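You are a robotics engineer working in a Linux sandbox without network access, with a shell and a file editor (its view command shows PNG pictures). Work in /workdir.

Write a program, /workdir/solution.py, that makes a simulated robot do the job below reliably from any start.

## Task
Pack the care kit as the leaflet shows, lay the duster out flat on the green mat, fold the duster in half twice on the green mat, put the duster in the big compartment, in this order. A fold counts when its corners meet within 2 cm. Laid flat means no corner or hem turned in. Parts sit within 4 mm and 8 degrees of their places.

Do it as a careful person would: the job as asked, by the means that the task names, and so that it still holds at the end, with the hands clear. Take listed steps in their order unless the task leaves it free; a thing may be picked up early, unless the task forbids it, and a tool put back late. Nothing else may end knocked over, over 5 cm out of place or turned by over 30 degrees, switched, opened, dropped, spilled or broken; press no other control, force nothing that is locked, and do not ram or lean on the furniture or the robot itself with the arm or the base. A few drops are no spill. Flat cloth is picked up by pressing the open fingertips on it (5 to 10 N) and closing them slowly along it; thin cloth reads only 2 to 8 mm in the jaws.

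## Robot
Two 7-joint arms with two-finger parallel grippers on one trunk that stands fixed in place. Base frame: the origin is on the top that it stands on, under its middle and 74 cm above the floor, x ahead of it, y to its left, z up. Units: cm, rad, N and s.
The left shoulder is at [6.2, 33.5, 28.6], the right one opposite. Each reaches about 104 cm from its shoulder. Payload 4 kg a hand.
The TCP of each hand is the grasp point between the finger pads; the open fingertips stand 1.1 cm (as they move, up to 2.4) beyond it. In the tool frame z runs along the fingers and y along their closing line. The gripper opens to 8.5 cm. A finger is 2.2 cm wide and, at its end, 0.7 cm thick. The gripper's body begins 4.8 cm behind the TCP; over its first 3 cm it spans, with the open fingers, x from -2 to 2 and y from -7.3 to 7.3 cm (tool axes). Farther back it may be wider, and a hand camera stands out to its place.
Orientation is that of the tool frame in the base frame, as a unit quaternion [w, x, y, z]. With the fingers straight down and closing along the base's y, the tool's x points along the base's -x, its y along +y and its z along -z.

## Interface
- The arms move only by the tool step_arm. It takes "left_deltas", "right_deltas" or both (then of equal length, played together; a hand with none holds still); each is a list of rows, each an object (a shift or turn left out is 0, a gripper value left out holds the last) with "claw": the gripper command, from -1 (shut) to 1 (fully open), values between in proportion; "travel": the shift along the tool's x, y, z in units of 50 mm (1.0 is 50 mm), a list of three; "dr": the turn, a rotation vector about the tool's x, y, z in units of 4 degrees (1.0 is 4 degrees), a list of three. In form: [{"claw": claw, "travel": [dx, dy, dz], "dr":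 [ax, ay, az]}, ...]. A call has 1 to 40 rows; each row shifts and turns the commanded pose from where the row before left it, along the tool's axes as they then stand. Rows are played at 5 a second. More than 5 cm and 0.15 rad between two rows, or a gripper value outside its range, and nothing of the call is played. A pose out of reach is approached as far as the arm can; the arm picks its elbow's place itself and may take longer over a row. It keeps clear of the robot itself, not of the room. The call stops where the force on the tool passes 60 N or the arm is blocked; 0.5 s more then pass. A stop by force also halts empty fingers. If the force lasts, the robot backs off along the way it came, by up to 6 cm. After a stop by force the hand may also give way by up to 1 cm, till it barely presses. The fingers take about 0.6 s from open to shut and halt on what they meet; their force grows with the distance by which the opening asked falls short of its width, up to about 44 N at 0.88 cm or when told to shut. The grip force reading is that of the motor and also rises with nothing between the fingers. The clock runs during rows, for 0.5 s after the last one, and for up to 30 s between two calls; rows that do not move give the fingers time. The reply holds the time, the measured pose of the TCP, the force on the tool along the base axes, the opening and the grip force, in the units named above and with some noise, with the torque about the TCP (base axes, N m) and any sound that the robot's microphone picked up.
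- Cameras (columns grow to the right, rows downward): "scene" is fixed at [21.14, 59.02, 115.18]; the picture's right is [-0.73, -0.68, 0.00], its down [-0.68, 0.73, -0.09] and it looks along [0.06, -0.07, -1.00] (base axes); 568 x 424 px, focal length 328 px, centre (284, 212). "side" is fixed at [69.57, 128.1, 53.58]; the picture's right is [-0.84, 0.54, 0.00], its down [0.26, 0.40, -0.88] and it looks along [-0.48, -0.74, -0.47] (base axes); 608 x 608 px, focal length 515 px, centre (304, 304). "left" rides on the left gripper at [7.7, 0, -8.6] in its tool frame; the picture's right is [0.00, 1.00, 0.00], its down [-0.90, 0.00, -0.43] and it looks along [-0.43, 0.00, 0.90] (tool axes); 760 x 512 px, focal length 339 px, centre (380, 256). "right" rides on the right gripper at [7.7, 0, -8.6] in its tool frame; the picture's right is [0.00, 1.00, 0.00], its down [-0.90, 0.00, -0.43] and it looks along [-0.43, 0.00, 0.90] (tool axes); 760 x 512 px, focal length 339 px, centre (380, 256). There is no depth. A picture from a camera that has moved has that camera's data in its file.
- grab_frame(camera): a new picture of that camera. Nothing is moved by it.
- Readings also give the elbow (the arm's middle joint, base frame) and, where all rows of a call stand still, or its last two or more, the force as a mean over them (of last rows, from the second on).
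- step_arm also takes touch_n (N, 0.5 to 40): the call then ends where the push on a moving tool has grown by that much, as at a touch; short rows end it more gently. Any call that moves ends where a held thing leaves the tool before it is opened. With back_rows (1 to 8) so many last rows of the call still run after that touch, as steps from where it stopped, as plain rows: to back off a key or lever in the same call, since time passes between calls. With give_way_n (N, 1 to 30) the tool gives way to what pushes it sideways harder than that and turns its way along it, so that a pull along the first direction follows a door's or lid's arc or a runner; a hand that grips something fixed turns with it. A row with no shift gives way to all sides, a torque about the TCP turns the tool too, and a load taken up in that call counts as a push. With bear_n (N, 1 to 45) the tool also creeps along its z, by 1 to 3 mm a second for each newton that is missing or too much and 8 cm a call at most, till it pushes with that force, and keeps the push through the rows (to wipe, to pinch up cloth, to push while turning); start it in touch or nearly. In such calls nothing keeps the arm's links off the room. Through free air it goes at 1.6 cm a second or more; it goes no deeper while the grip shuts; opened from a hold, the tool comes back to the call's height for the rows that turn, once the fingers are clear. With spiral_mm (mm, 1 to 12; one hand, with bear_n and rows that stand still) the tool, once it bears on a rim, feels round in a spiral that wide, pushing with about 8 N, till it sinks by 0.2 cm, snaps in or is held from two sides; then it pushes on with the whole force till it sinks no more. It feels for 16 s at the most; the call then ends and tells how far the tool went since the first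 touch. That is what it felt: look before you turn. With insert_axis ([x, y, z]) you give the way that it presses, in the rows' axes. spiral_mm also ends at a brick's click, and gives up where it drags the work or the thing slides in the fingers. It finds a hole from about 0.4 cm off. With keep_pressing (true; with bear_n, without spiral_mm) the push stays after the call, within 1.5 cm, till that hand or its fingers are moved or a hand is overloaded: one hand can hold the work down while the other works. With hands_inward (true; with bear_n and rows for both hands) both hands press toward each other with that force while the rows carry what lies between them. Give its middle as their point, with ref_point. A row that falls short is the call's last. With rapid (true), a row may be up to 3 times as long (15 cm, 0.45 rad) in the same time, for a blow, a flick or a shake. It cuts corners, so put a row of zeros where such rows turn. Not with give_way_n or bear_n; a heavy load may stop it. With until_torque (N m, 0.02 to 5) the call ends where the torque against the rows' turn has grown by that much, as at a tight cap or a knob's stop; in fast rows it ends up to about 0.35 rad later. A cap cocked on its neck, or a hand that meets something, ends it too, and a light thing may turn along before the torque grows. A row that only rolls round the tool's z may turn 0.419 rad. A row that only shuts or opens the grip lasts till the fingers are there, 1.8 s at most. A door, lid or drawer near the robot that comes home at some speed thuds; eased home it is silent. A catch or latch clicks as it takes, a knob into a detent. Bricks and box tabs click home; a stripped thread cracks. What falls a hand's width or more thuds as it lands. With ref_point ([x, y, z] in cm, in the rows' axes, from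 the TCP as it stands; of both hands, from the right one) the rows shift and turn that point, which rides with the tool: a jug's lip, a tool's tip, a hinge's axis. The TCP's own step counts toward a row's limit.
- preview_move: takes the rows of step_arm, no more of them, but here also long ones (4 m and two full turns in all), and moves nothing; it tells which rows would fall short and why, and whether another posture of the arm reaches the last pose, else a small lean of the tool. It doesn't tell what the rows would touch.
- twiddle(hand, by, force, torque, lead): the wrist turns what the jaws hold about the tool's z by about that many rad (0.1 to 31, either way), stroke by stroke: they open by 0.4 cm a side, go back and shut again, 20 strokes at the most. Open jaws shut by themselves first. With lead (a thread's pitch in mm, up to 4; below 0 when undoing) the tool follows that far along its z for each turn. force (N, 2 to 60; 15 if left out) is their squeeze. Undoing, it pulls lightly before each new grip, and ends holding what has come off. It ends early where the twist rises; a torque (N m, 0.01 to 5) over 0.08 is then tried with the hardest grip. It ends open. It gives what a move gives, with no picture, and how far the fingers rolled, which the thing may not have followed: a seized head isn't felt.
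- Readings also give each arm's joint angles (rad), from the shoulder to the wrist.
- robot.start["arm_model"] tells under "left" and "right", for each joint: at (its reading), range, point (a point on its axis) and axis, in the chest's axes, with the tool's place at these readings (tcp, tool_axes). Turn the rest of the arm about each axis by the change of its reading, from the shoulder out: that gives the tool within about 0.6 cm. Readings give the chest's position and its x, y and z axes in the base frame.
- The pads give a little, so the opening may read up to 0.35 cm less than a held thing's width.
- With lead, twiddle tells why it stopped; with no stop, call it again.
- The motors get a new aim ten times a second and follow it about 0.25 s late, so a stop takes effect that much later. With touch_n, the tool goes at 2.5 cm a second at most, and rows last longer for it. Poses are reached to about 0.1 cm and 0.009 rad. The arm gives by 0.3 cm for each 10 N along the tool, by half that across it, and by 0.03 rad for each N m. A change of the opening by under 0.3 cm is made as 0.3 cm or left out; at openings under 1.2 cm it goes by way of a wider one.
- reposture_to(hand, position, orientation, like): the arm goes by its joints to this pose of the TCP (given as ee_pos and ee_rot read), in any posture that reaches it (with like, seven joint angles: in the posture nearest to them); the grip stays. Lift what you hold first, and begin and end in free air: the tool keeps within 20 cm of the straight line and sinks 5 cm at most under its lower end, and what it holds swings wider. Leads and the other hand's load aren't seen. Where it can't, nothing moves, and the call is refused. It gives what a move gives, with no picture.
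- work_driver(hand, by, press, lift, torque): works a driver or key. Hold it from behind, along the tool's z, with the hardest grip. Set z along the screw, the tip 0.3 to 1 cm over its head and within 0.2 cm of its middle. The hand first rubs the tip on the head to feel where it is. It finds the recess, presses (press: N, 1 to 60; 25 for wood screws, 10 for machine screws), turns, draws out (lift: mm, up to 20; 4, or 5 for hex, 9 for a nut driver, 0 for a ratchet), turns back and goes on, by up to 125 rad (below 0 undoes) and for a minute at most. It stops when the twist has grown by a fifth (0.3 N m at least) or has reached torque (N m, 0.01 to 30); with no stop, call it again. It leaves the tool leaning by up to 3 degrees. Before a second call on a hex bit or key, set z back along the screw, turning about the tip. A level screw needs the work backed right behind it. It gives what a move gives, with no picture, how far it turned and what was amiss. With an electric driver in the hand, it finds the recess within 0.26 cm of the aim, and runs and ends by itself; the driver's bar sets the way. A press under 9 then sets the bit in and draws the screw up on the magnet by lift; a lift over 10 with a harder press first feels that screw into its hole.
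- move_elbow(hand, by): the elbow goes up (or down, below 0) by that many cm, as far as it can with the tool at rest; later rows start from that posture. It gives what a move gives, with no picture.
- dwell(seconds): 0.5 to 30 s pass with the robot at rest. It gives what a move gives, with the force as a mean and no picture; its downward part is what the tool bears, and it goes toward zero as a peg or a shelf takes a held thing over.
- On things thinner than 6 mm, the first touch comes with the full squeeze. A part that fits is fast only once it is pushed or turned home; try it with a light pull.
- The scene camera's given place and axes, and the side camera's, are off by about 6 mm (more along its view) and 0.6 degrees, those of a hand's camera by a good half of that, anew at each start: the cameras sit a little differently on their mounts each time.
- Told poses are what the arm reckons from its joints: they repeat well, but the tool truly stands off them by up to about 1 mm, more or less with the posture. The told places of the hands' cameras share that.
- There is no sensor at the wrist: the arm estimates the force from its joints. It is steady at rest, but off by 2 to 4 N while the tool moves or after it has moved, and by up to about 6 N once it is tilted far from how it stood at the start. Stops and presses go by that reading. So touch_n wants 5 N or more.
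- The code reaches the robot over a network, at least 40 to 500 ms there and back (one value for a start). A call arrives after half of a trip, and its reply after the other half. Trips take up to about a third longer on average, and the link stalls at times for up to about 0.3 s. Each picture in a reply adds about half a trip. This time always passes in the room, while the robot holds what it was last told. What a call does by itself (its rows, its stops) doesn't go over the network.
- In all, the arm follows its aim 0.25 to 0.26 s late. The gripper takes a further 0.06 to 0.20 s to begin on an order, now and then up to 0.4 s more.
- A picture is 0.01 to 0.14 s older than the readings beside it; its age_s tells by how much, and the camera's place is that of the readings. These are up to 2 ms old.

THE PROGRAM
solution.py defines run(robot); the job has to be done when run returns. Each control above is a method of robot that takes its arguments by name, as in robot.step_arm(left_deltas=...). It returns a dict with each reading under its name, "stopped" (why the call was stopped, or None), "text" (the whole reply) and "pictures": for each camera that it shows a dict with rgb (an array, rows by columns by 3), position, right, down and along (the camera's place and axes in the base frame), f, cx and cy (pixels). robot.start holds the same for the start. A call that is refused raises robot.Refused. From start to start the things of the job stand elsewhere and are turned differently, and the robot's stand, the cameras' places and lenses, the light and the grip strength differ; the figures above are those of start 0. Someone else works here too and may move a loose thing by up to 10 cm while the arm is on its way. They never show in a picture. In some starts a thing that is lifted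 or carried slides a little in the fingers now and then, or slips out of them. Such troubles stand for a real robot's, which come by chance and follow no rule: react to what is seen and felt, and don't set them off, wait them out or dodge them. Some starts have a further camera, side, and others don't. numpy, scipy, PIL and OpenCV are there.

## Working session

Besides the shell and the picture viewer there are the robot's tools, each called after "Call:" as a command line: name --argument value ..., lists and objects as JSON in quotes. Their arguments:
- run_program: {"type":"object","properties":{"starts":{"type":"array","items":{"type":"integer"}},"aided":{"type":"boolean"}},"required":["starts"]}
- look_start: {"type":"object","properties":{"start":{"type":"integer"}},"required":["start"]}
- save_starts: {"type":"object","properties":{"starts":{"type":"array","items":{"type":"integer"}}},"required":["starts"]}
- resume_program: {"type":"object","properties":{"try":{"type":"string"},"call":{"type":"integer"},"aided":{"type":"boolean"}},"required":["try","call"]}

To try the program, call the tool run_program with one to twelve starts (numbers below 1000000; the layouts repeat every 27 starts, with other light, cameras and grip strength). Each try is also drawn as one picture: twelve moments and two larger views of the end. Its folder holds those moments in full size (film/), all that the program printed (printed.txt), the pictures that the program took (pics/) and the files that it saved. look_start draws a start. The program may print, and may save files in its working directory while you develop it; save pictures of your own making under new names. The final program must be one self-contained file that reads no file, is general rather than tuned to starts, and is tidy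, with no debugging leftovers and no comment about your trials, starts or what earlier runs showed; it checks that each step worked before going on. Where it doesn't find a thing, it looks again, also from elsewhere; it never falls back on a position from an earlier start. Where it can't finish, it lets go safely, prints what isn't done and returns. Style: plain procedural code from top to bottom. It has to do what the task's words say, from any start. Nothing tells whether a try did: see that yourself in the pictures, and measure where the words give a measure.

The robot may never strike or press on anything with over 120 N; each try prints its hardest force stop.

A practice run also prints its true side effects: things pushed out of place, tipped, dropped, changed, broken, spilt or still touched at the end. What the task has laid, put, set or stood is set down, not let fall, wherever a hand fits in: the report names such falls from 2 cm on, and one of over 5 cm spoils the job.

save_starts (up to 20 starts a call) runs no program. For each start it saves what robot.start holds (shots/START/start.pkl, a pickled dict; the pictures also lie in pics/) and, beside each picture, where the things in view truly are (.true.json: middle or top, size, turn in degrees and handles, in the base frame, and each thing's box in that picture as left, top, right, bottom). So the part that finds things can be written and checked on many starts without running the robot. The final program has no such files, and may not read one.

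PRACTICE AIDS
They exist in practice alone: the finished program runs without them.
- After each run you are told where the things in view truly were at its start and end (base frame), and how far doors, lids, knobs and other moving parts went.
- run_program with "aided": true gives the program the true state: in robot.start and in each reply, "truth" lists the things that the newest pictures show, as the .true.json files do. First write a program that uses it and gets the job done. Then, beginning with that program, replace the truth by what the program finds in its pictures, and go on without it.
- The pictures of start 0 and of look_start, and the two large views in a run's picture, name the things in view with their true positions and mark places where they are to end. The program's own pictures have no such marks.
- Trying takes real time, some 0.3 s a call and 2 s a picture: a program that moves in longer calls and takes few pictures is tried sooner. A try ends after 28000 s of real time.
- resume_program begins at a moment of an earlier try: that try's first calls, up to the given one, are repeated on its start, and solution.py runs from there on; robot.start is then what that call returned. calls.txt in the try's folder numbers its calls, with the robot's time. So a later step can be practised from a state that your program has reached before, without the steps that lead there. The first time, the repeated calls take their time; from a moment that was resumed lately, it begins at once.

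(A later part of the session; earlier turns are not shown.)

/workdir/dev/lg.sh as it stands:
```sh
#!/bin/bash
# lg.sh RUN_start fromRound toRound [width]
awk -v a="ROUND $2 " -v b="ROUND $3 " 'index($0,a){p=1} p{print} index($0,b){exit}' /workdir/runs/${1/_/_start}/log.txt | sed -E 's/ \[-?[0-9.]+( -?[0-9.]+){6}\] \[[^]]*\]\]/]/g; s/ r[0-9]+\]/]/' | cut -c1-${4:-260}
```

```bash
cd /workdir; for r in 072_start196 072_start190; do echo == $r; grep -E "STEP DONE|SEEN|ROUND|HOLD corners|turn over|CORNER|DUSTER laid|stretched|pinched" runs/$r/log.txt | sed -E 's/dist \[[^]]*\] z \[[^]]*\]//' | cut -c1-200; done
```

```text
== 072_start196
[160 t318 r450] STEP DONE pack_kit
[165 t328 r462] SEEN 0 0 open 0.20 top 7.60  mid [0.86 -28.71] [[17.60 5.20 0.80] [20.70 10.30 0.10] [28.30 19.40 0.10] [27.30 2.50 0.10]]
[165 t328 r462] ROUND 1 left
[169 t342 r510] pinched {left: [0.32 7.50 0.38]}
[178 t362 r619] SEEN 0 0 open 0.18 top 7.00  mid [7.06 -4.04] [[29.30 32.00 0.30] [24.30 27.20 2.30] [32.50 37.30 0.90] [32.60 39.60 1.70]]
[178 t362 r619] ROUND 2 none
[186 t377 r644] SEEN 0 0 open 0.22 top 5.50  mid [7.12 -3.97] [[29.40 32.30 0.30] [24.10 27.10 2.00] [32.70 37.30 0.90] [32.70 39.70 2.50]]
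[186 t377 r644] ROUND 3 left
[190 t392 r677] pinched {left: [0.73 7.30 0.50]}
[199 t414 r740] SEEN 0 0 open 0.32 top 4.70  mid [4.74 -9.14] [[29.10 24.50 0.30] [14.70 20.30 1.30] [35.10 29.20 2.20] [30.50 41.70 1.90]]
[199 t414 r740] ROUND 4 right
[204 t427 r776] pinched {right: [0.19 7.00 0.27]}
[207 t436 r805] stretched 21.71 27.57 {left: [[-0.70 -5.20 -1.80] 0.35], right: [[1.40 1.90 0.30] 0.19]} stopped in row 10 (left hand): the force on the tool changed by as much as was asked; the comma
[212 t449 r848] SEEN 0 0 open 0.40 top 4.30  mid [1.94 -13.16] [[31.00 26.90 0.30] [19.20 9.20 0.10] [29.40 27.70 0.30] [18.60 35.80 1.20]]
[212 t449 r848] ROUND 5 left
[217 t467 r905] pinched {left: [0.76 8.20 0.30]}
[220 t473 r934] stretched 18.18 19.03 {left: [[-0.30 -1.60 0.10] 0.27], right: [[1.60 0.60 -0.30] 0.19]} stopped in row 3 (left hand): the force on the tool changed by as much as was asked; the comman
[225 t486 r983] SEEN 0 0 open 0.33 top 3.10  mid [0.06 -3.36] [[19.90 40.40 1.30] [17.90 16.10 0.30] [17.90 40.80 0.40] [35.00 41.50 0.80]]
[225 t486 r983] ROUND 6 none
[233 t511 r1052] SEEN 0 0 open 0.31 top 3.30  mid [10.64 -2.16] [[32.90 47.50 0.30] [30.00 19.90 1.70] [30.50 47.60 1.10] [39.60 28.60 0.70]]
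[233 t511 r1052] ROUND 7 right
[237 t525 r1098] pinched {right: [0.73 7.00 0.31]}
[240 t532 r1126] stretched 18.23 18.54 {left: [[0.20 -1.50 0.50] 0.27], right: [[0.10 1.70 0.10] 0.32]} stopped in row 3 (left hand): the force on the tool changed by as much as was asked; the command
[245 t545 r1169] SEEN 0 0 open 0.32 top 3.20  mid [-0.53 -3.04] [[19.70 41.50 0.60] [15.90 16.70 2.00] [17.80 41.30 0.90] [34.90 40.60 0.60]]
[245 t545 r1169] ROUND 8 left
[249 t555 r1194] pinched {left: [0.19 5.70 0.22]}
[252 t563 r1224] stretched 22.09 28.50 {left: [[-2.40 -1.30 -0.40] 0.19], right: [[1.50 1.10 0.30] 0.27]} stopped in row 10 (left hand): the force on the tool changed by as much as was asked; the comm
[257 t576 r1269] SEEN 0 0 open 0.24 top 4.70  mid [-6.16 -9.49] [[11.80 32.50 0.30] [19.50 8.80 1.40] [14.40 31.80 0.50] [20.10 41.20 0.30]]
[257 t576 r1269] ROUND 9 none
[265 t599 r1340] SEEN 0 0 open 0.40 top 3.60  mid [8.24 -11.79] [[22.40 25.90 0.40] [40.00 13.30 0.10] [28.40 22.00 0.30] [32.60 43.90 3.60]]
[265 t599 r1340] ROUND 10 right
[269 t619 r1394] pinched {right: [0.73 7.10 0.28]}
[272 t626 r1414] stretched 26.96 30.41 {left: [[1.50 -4.10 -0.20] 0.19], right: [[1.50 3.20 1.10] 0.19]} stopped in row 7 (left hand): the force on the tool changed by as much as was asked; the comman
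[277 t638 r1451] SEEN 0 0 open 0.54 top 2.70  mid [0.54 -15.02] [[33.70 30.00 0.50] [20.40 3.80 0.50] [28.20 19.60 0.20] [10.30 38.80 0.30]]
[286 t656 r1476] SEEN 0 0 open 0.55 top 3.00  mid [0.57 -15.02] [[33.70 30.00 0.50] [20.50 3.80 0.50] [28.20 19.60 0.20] [10.30 38.80 0.30]]
[286 t656 r1476] ROUND 11 hem
[297 t687 r1551] ROUND 12 slid
[302 t708 r1575] HOLD corners {left: [0.19 [3.09 12.39]], right: [0.00 [7.68 16.84]]}
[309 t724 r1594] SEEN 0 0 open 0.62 top 2.90  mid [14.94 -6.74] [[46.60 43.60 -0.30] [45.80 15.20 -7.40] [39.50 30.60 0.30] [18.30 35.90 0.40]]
[309 t724 r1594] ROUND 13 left
[313 t736 r1611] pinched {left: [0.00 7.10 0.35]}
[321 t752 r1629] SEEN 0 0 open 0.60 top 2.80  mid [15.02 -5.86] [[46.40 44.80 -0.20] [45.60 17.00 -8.70] [39.50 30.70 0.30] [19.00 36.30 0.50]]
[321 t752 r1629] ROUND 14 hem
[354 t835 r1785] ROUND 15 slid
[358 t854 r1810] HOLD corners {left: [0.19 [2.98 15.78]], right: [0.16 [2.64 15.71]]}
[360 t857 r1819] stretched 24.26 24.30 {left: [[-2.20 -2.40 -1.80] 0.19], right: [[-0.10 0.00 -0.90] 0.16]} None
[360 t857 r1819] turn over 24.30 12.00 0.90 0.00 0.50
[361 t865 r1850] DUSTER laid [[11.90 48.10 5.00] [12.10 21.50 2.70] [41.60 21.50 0.20] [40.00 51.10 0.30]] 0.98 top 5.00
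[370 t896 r1889] SEEN 0 0 open 1.00 top 0.80  mid [3.47 -2.27] [[10.90 49.90 0.30] [11.80 20.70 0.30] [41.60 21.50 0.20] [40.00 51.10 0.30]]
[370 t896 r1889] ROUND 16 fold1
[376 t917 r1918] pinched {left: [0.24 7.20 0.20], right: [0.24 6.90 0.22]}
[378 t927 r1960] DUSTER laid [[16.20 31.80 0.50] [45.40 36.90 0.10] [47.10 37.30 -0.60] [17.80 37.30 0.30]] 0.50 top 2.30
[386 t944 r1989] SEEN 1 0 open 0.51 top 2.90  mid [8.07 -3.39] [[15.60 29.10 0.50] [44.20 36.90 0.20] [45.90 37.40 -0.20] [17.00 35.30 0.30]]
[390 t951 r1997] CORNER VIEW 75 3 [17.18 35.45] [0.25 0.20]
[390 t951 r1997] ROUND 17 fold2
[396 t971 r2019] HOLD corners {left: [0.16 [3.00 3.55]], right: [0.27 [11.50 11.76]]}
[403 t987 r2039] SEEN 2 0 open 0.52 top 2.90  mid [8.12 -3.34] [[15.60 29.20 0.40] [44.20 36.80 0.10] [46.10 37.60 -0.30] [17.00 35.30 0.30]]
[407 t994 r2047] CORNER VIEW 79 3 [17.39 35.43] [0.20 0.20]
[407 t994 r2047] ROUND 18 fold2
[411 t1010 r2065] HOLD corners {left: [0.19 [3.19 3.48]], right: [0.24 [11.38 11.76]]}
[418 t1025 r2086] SEEN 2 0 open 0.52 top 3.00  mid [8.41 -3.41] [[16.00 29.20 0.40] [44.40 36.70 0.10] [46.30 37.50 -0.70] [17.40 35.20 0.30]]
[418 t1025 r2086] ROUND 19 end
== 072_start190
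[148 t235 r343] STEP DONE pack_kit
[154 t246 r357] SEEN 0 0 open 0.21 top 7.40  mid [0.93 -29.10] [[12.50 11.10 0.60] [16.40 16.30 0.10] [24.00 23.30 0.10] [21.70 5.90 0.10]]
[154 t246 r357] ROUND 1 left
[158 t255 r394] pinched {left: [0.24 5.10 0.53]}
[167 t273 r474] SEEN 0 0 open 0.37 top 4.70  mid [11.90 -11.17] [[26.60 19.40 2.10] [33.80 26.60 0.40] [35.20 44.50 0.30] [22.90 37.80 0.80]]
[167 t273 r474] ROUND 2 right
[171 t284 r520] pinched {right: [0.24 7.70 0.44]}
[174 t290 r545] stretched 24.82 28.91 {left: [[-1.20 -4.00 1.70] 0.24], right: [[1.20 4.00 0.70] 0.24]} stopped in row 8 (left hand): the force on the tool changed by as much as was asked; the command
[179 t302 r588] SEEN 0 0 open 0.70 top 2.70  mid [3.85 -12.97] [[11.80 12.50 0.70] [37.10 26.50 0.10] [22.10 51.40 0.30] [15.30 30.70 0.30]]
[187 t315 r610] SEEN 0 0 open 0.73 top 2.70  mid [3.85 -13.00] [[11.80 12.40 0.10] [37.10 26.50 0.10] [22.10 51.40 0.30] [15.30 30.70 0.30]]
[187 t315 r610] ROUND 3 hem
[198 t343 r654] ROUND 4 slid
[203 t361 r673] HOLD corners {left: [0.17 [2.73 25.77]], right: [0.75 [2.42 27.01]]}
[205 t363 r678] stretched 24.30 24.73 {left: [[-0.80 -1.40 -2.20] 0.17], right: [[-0.20 2.20 0.10] 0.75]} None
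[205 t363 r678] turn over 24.73 12.00 0.90 0.00 0.50
[206 t373 r701] DUSTER laid [[38.70 23.30 0.30] [11.50 26.30 2.80] [12.60 53.70 5.00] [40.90 52.00 0.10]] 0.97 top 5.00
[214 t390 r720] SEEN 0 0 open 0.99 top 0.90  mid [7.48 -4.23] [[38.70 23.20 0.30] [9.80 25.80 0.70] [11.40 55.10 0.30] [40.90 52.00 0.10]]
[214 t390 r720] ROUND 5 fold1
[219 t408 r747] pinched {left: [0.24 6.10 0.22], right: [0.51 7.20 0.22]}
[221 t417 r773] DUSTER laid [[43.00 42.50 -0.80] [41.80 42.30 -1.30] [12.70 41.60 0.30] [13.90 42.60 0.30]] 0.49 top 2.80
[230 t435 r796] SEEN 1 0 open 0.50 top 1.70  mid [10.08 -0.98] [[42.90 42.50 -0.90] [41.70 42.40 -1.40] [12.70 41.60 0.30] [13.90 42.60 0.30]]
[230 t435 r796] ROUND 6 left
[234 t450 r824] pinched {left: [0.51 7.10 0.49]}
[243 t469 r881] SEEN 0 0 open 0.41 top 2.80  mid [11.53 -13.77] [[33.70 51.10 1.20] [29.80 22.70 1.20] [23.70 14.70 0.10] [29.80 29.40 0.30]]
[243 t469 r881] ROUND 7 right
[247 t483 r922] pinched {right: [0.61 7.00 0.18]}
[250 t489 r945] stretched 29.02 32.36 {left: [[-0.90 -2.40 1.10] 0.20], right: [[-2.50 3.50 0.00] 0.20]} stopped in row 6 (right hand): the force on the tool changed by as much as was asked; the comma
[255 t500 r979] SEEN 0 0 open 0.58 top 2.70  mid [4.63 -15.40] [[14.50 47.40 0.90] [34.80 29.00 0.90] [14.90 7.80 0.10] [25.20 27.20 0.60]]
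[263 t513 r996] SEEN 0 0 open 0.60 top 2.70  mid [4.75 -15.52] [[14.50 47.50 0.90] [34.80 29.00 0.90] [15.40 7.20 0.10] [25.20 27.20 0.60]]
[263 t513 r996] ROUND 8 hem
[274 t541 r1044] ROUND 9 slid
[279 t559 r1066] HOLD corners {left: [0.92 [2.45 10.25]], right: [0.27 [2.53 17.72]]}
[281 t561 r1071] stretched 24.30 24.39 {left: [[-0.70 -2.30 0.00] 0.92], right: [[-0.20 2.40 -1.00] 0.27]} None
[281 t561 r1071] turn over 24.39 12.00 0.90 0.00 0.55
[282 t570 r1103] DUSTER laid [[38.80 55.00 0.10] [11.40 53.40 4.50] [13.90 27.40 2.50] [38.80 26.40 0.90]] 0.95 top 4.50
[290 t595 r1134] SEEN 0 0 open 0.98 top 2.10  mid [6.65 -2.95] [[38.80 55.00 0.10] [9.10 54.30 0.30] [10.90 25.60 2.10] [38.70 26.30 0.90]]
[290 t595 r1134] ROUND 10 fold1
[296 t614 r1155] pinched {left: [0.27 8.10 0.22], right: [0.31 7.40 0.22]}
[298 t623 r1184] DUSTER laid [[12.60 41.80 0.30] [14.70 42.90 0.70] [42.60 40.30 -2.60] [41.80 42.20 1.10]] 0.49 top 2.00
[306 t640 r1208] SEEN 1 0 open 0.49 top 2.10  mid [10.05 -1.55] [[12.80 41.40 0.30] [14.80 42.80 0.70] [41.50 40.40 -3.30] [42.00 42.20 1.00]]
[306 t640 r1208] ROUND 11 left
[310 t654 r1235] pinched {left: [0.27 4.90 0.40]}
[319 t672 r1306] SEEN 0 0 open 0.24 top 4.90  mid [12.23 -4.85] [[25.10 33.20 0.60] [26.90 31.00 0.30] [36.10 44.20 1.70] [31.70 45.20 0.30]]
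[319 t672 r1306] ROUND 12 right
[323 t687 r1367] pinched {right: [0.68 6.90 0.79]}
[326 t693 r1391] stretched 14.70 18.33 {left: [[-2.50 -1.00 0.10] 0.27], right: [[-0.70 1.10 2.00] 0.00]} stopped in row 5 (right hand): the held thing left the tool; the commanded pose is now the mea
[334 t712 r1455] SEEN 0 0 open 0.26 top 4.60  mid [10.60 -6.58] [[22.70 30.40 0.30] [22.80 28.40 0.30] [35.60 42.80 1.50] [32.20 45.10 0.30]]
[334 t712 r1455] ROUND 13 right
[338 t721 r1486] pinched {right: [0.31 7.20 0.25]}
[341 t727 r1510] stretched 15.34 16.07 {left: [[2.30 -2.00 1.70] 0.27], right: [[-0.20 3.70 -0.40] 0.31]} stopped in row 4 (left hand): the force on the tool changed by as much as was asked; the comma
[346 t738 r1555] SEEN 0 0 open 0.33 top 4.70  mid [3.43 -12.60] [[18.20 17.30 1.30] [27.70 23.70 0.10] [20.50 41.50 1.20] [18.20 40.10 0.30]]
[346 t738 r1555] ROUND 14 left
[350 t752 r1606] pinched {left: [0.65 8.10 0.48]}
[353 t760 r1637] stretched 16.67 20.22 {left: [[-0.30 -3.00 0.40] 0.27], right: [[0.90 4.20 -2.10] 0.27]} stopped in row 7 (right hand): the force on the tool changed by as much as was asked; the comm
[358 t771 r1681] SEEN 0 0 open 0.41 top 3.90  mid [2.60 -11.20] [[16.90 15.70 1.20] [30.10 23.80 0.20] [17.70 44.30 1.70] [16.60 44.40 0.30]]
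[358 t771 r1681] ROUND 15 none
[366 t791 r1767] SEEN 0 0 open 0.37 top 4.10  mid [13.95 -1.55] [[25.50 31.20 2.70] [37.00 29.00 0.10] [32.50 53.60 3.80] [31.70 53.00 0.30]]
[366 t791 r1767] ROUND 16 right
[370 t802 r1806] pinched {right: [0.24 7.50 0.18]}
[373 t807 r1831] stretched 19.27 21.49 {left: [[-0.30 -2.00 0.20] 0.27], right: [[0.50 3.80 -0.40] 0.20]} stopped in row 5 (left hand): the force on the tool changed by as much as was asked; the comma
[378 t819 r1880] SEEN 0 0 open 0.34 top 4.90  mid [2.33 -7.65] [[29.20 31.10 4.90] [16.80 20.00 0.90] [17.40 46.70 1.70] [16.80 44.60 0.30]]
[378 t819 r1880] ROUND 17 left
[383 t835 r1933] pinched {left: [0.51 7.30 0.18]}
[386 t842 r1965] stretched 15.50 19.43 {left: [[-2.00 -4.70 1.70] 0.24], right: [[1.10 2.80 1.50] 0.24]} stopped in row 7 (left hand): the force on the tool changed by as much as was asked; the comman
[391 t856 r2012] SEEN 0 0 open 0.54 top 3.30  mid [5.70 -10.33] [[19.90 41.50 1.50] [15.70 25.50 0.90] [27.10 20.90 0.30] [31.00 43.80 1.10]]
[391 t856 r2012] ROUND 18 none
[399 t876 r2074] SEEN 0 0 open 0.23 top 7.30  mid [12.25 -7.15] [[35.00 51.10 0.40] [26.80 36.80 2.70] [32.30 23.30 3.00] [25.80 33.20 0.30]]
[399 t876 r2074] ROUND 19 right
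[403 t884 r2108] pinched {right: [0.48 8.00 0.86]}
[406 t890 r2144] stretched 20.81 25.63 {left: [[-0.80 -5.10 1.00] 0.24], right: [[-0.20 5.60 -0.30] 0.48]} stopped in row 9 (left hand): the force on the tool changed by as much as was asked; the comm
[411 t901 r2194] SEEN 0 0 open 0.32 top 4.10  mid [1.05 -11.98] [[19.70 47.90 1.30] [18.50 31.50 0.80] [11.90 15.60 1.60] [25.00 30.10 1.40]]
[411 t901 r2194] ROUND 20 right
[415 t912 r2234] pinched {right: [0.24 6.90 0.17]}
[418 t918 r2255] stretched 16.37 18.99 {left: [[-0.30 -3.20 0.20] 0.24], right: [[0.50 4.70 0.10] 0.20]} stopped in row 6 (left hand): the force on the tool changed by as much as was asked; the comman
[423 t929 r2289] SEEN 0 0 open 0.46 top 3.50  mid [5.93 -14.98] [[20.30 37.30 0.80] [23.70 38.60 0.50] [32.50 15.80 0.10] [18.10 21.40 1.20]]
[423 t929 r2289] ROUND 21 none
[431 t947 r2351] SEEN 0 0 open 0.30 top 4.50  mid [13.05 -20.25] [[31.30 26.40 2.30] [33.60 32.20 0.50] [25.30 24.70 0.10] [32.90 8.70 1.00]]
[431 t947 r2351] ROUND 22 left
[436 t961 r2404] pinched {left: [0.20 7.90 0.39]}
[439 t969 r2431] stretched 17.69 26.63 {left: [[-0.20 -3.70 1.90] 0.20], right: [[-1.70 4.80 -0.50] 0.20]} stopped in row 14 (left hand): the force on the tool changed by as much as was asked; the com
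[444 t981 r2480] SEEN 0 0 open 0.47 top 4.60  mid [2.88 -9.70] [[14.00 45.10 2.40] [19.00 44.90 0.30] [31.20 24.10 0.10] [18.20 20.10 2.20]]
[444 t981 r2480] ROUND 23 right
[448 t992 r2512] pinched {right: [0.24 7.20 0.21]}
[451 t999 r2533] stretched 23.12 25.63 {left: [[-0.70 -4.40 2.10] 0.20], right: [[-2.30 3.70 1.00] 0.24]} stopped in row 6 (left hand): the force on the tool changed by as much as was asked; the comma
[456 t1013 r2577] SEEN 0 0 open 0.43 top 4.50  mid [3.20 -9.55] [[13.40 44.60 2.40] [20.20 45.10 4.40] [18.30 17.40 0.10] [31.80 27.70 1.30]]
[456 t1013 r2577] ROUND 24 end
```

```bash
cd /workdir; python3 dev/vm.py 072 196 190; cat dev/vm.py
```

```text
"""vm.py RUN start[:lo-hi]...: montage of round pictures"""
import sys,glob,cv2,numpy as np
T=[]
for a in sys.argv[2:]:
    s,_,r=a.partition(':'); F=sorted(glob.glob(f'/workdir/runs/{sys.argv[1]}_start{s}/v??.png'))
    if r: lo,hi=map(int,r.split('-')); F=F[lo-1:hi]
    for f in F:
        im=cv2.imread(f); cv2.putText(im,s,(310,15),0,0.5,(0,0,255),2); T.append(im)
n=6; T+=[np.zeros_like(T[0])]*(-len(T)%n)
cv2.imwrite('/tmp/a.png',np.vstack([np.hstack(T[i:i+n]) for i in range(0,len(T),n)]))
```

View /tmp/a.png

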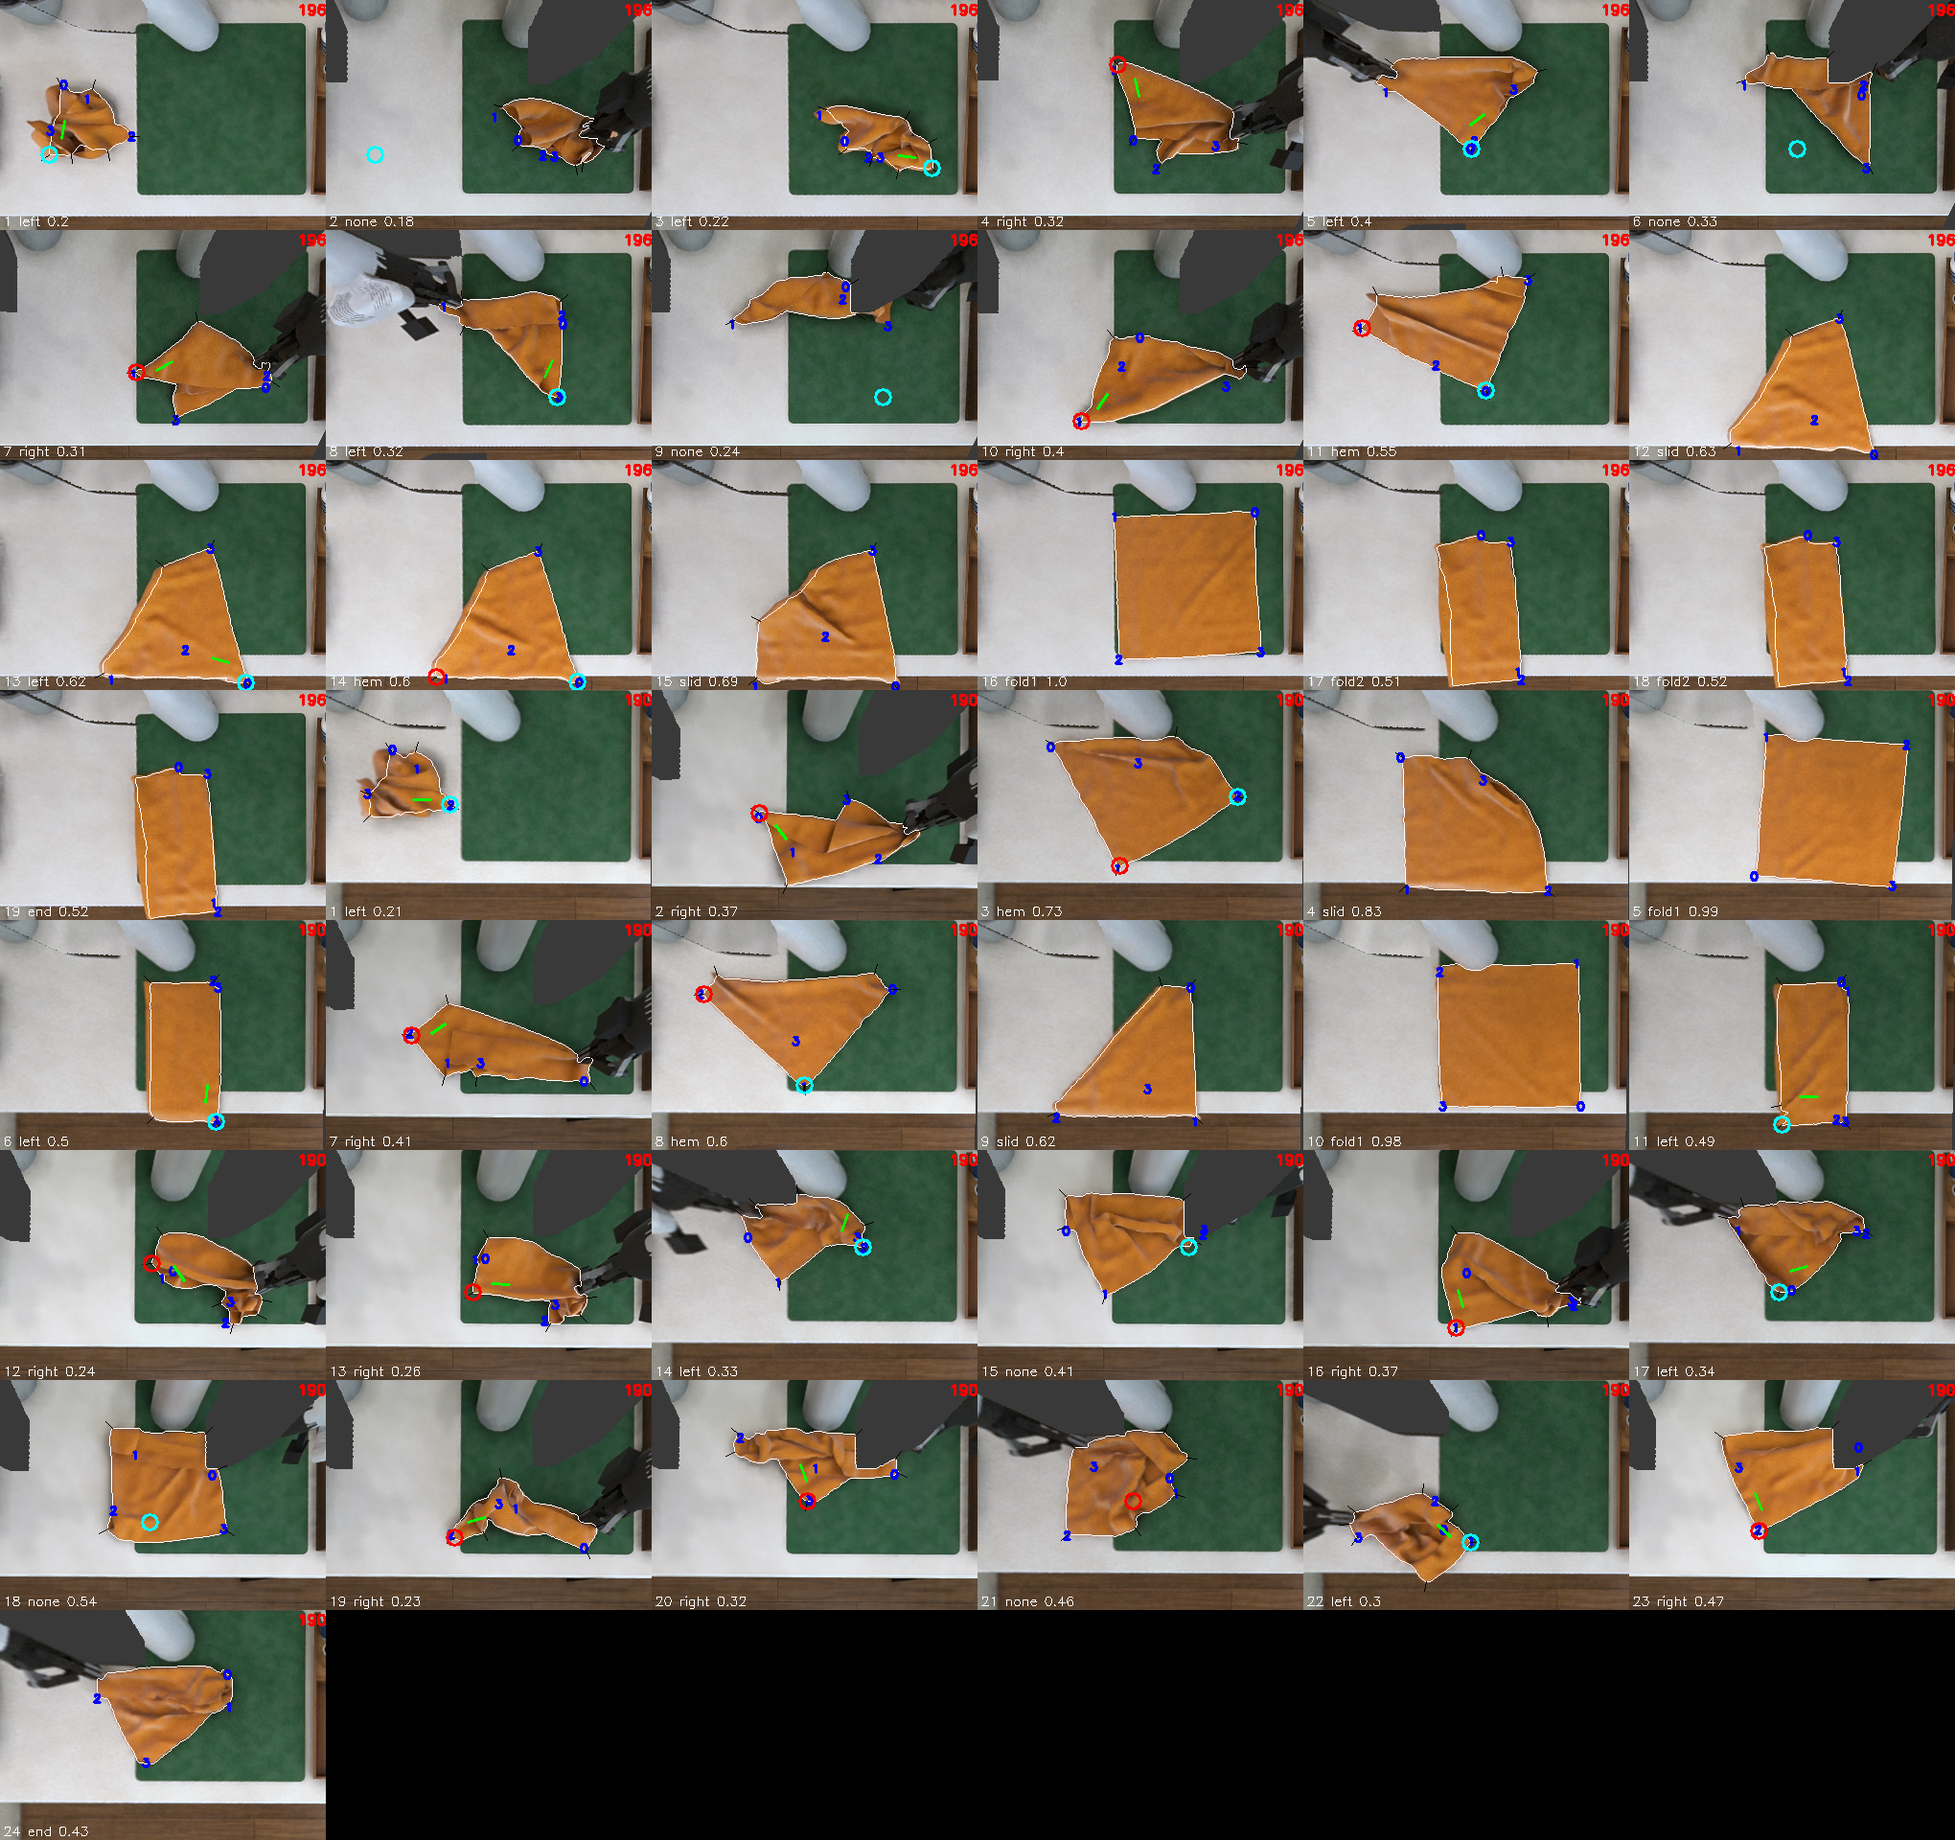

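```bash
cd /workdir; dev/lg.sh 072_start196 370 396 420 | grep -v "^\[38[0-5]" | cut -c1-520; echo; grep -E "shape\?" runs/072_start190/log.txt | awk '$1=="[214"||$1=="[230"||$1=="[290"||$1=="[306"'; dev/lg.sh 072_start190 219 222 420; dev/lg.sh 072_start190 296 298 420
```

```text
[214 t390 r720] shape? [29.80 29.80] 0.97 1.00 [-0.66 -1.09 0.22 -0.14] [0.10 0.15 0.50 0.36]
[230 t435 r796] shape? [29.80 29.80] 0.47 0.99 [-1.00 -15.21 -0.61 -15.29] [0.10 1.08 0.78 1.40]
[230 t435 r796] shape? [29.80 14.90] 0.94 0.99 [-1.00 -0.31 -0.61 -0.39] [0.10 1.08 0.78 1.40]
[290 t595 r1134] shape? [29.80 29.80] 0.97 1.00 [-0.75 -0.52 0.12 -0.35] [0.60 0.82 0.51 0.29]
[306 t640 r1208] shape? [29.80 29.80] 0.47 0.99 [-0.36 -16.38 -0.60 -14.54] [1.11 0.08 0.53 1.44]
[306 t640 r1208] shape? [29.80 14.90] 0.93 0.99 [-0.36 -1.48 -0.60 0.36] [1.11 0.08 0.53 1.44]awk: fatal: cannot open file `/workdir/runs/072_startstart196/log.txt' for reading: No such file or directory
awk: fatal: cannot open file `/workdir/runs/072_startstart190/log.txt' for reading: No such file or directory
awk: fatal: cannot open file `/workdir/runs/072_startstart190/log.txt' for reading: No such file or directory
```

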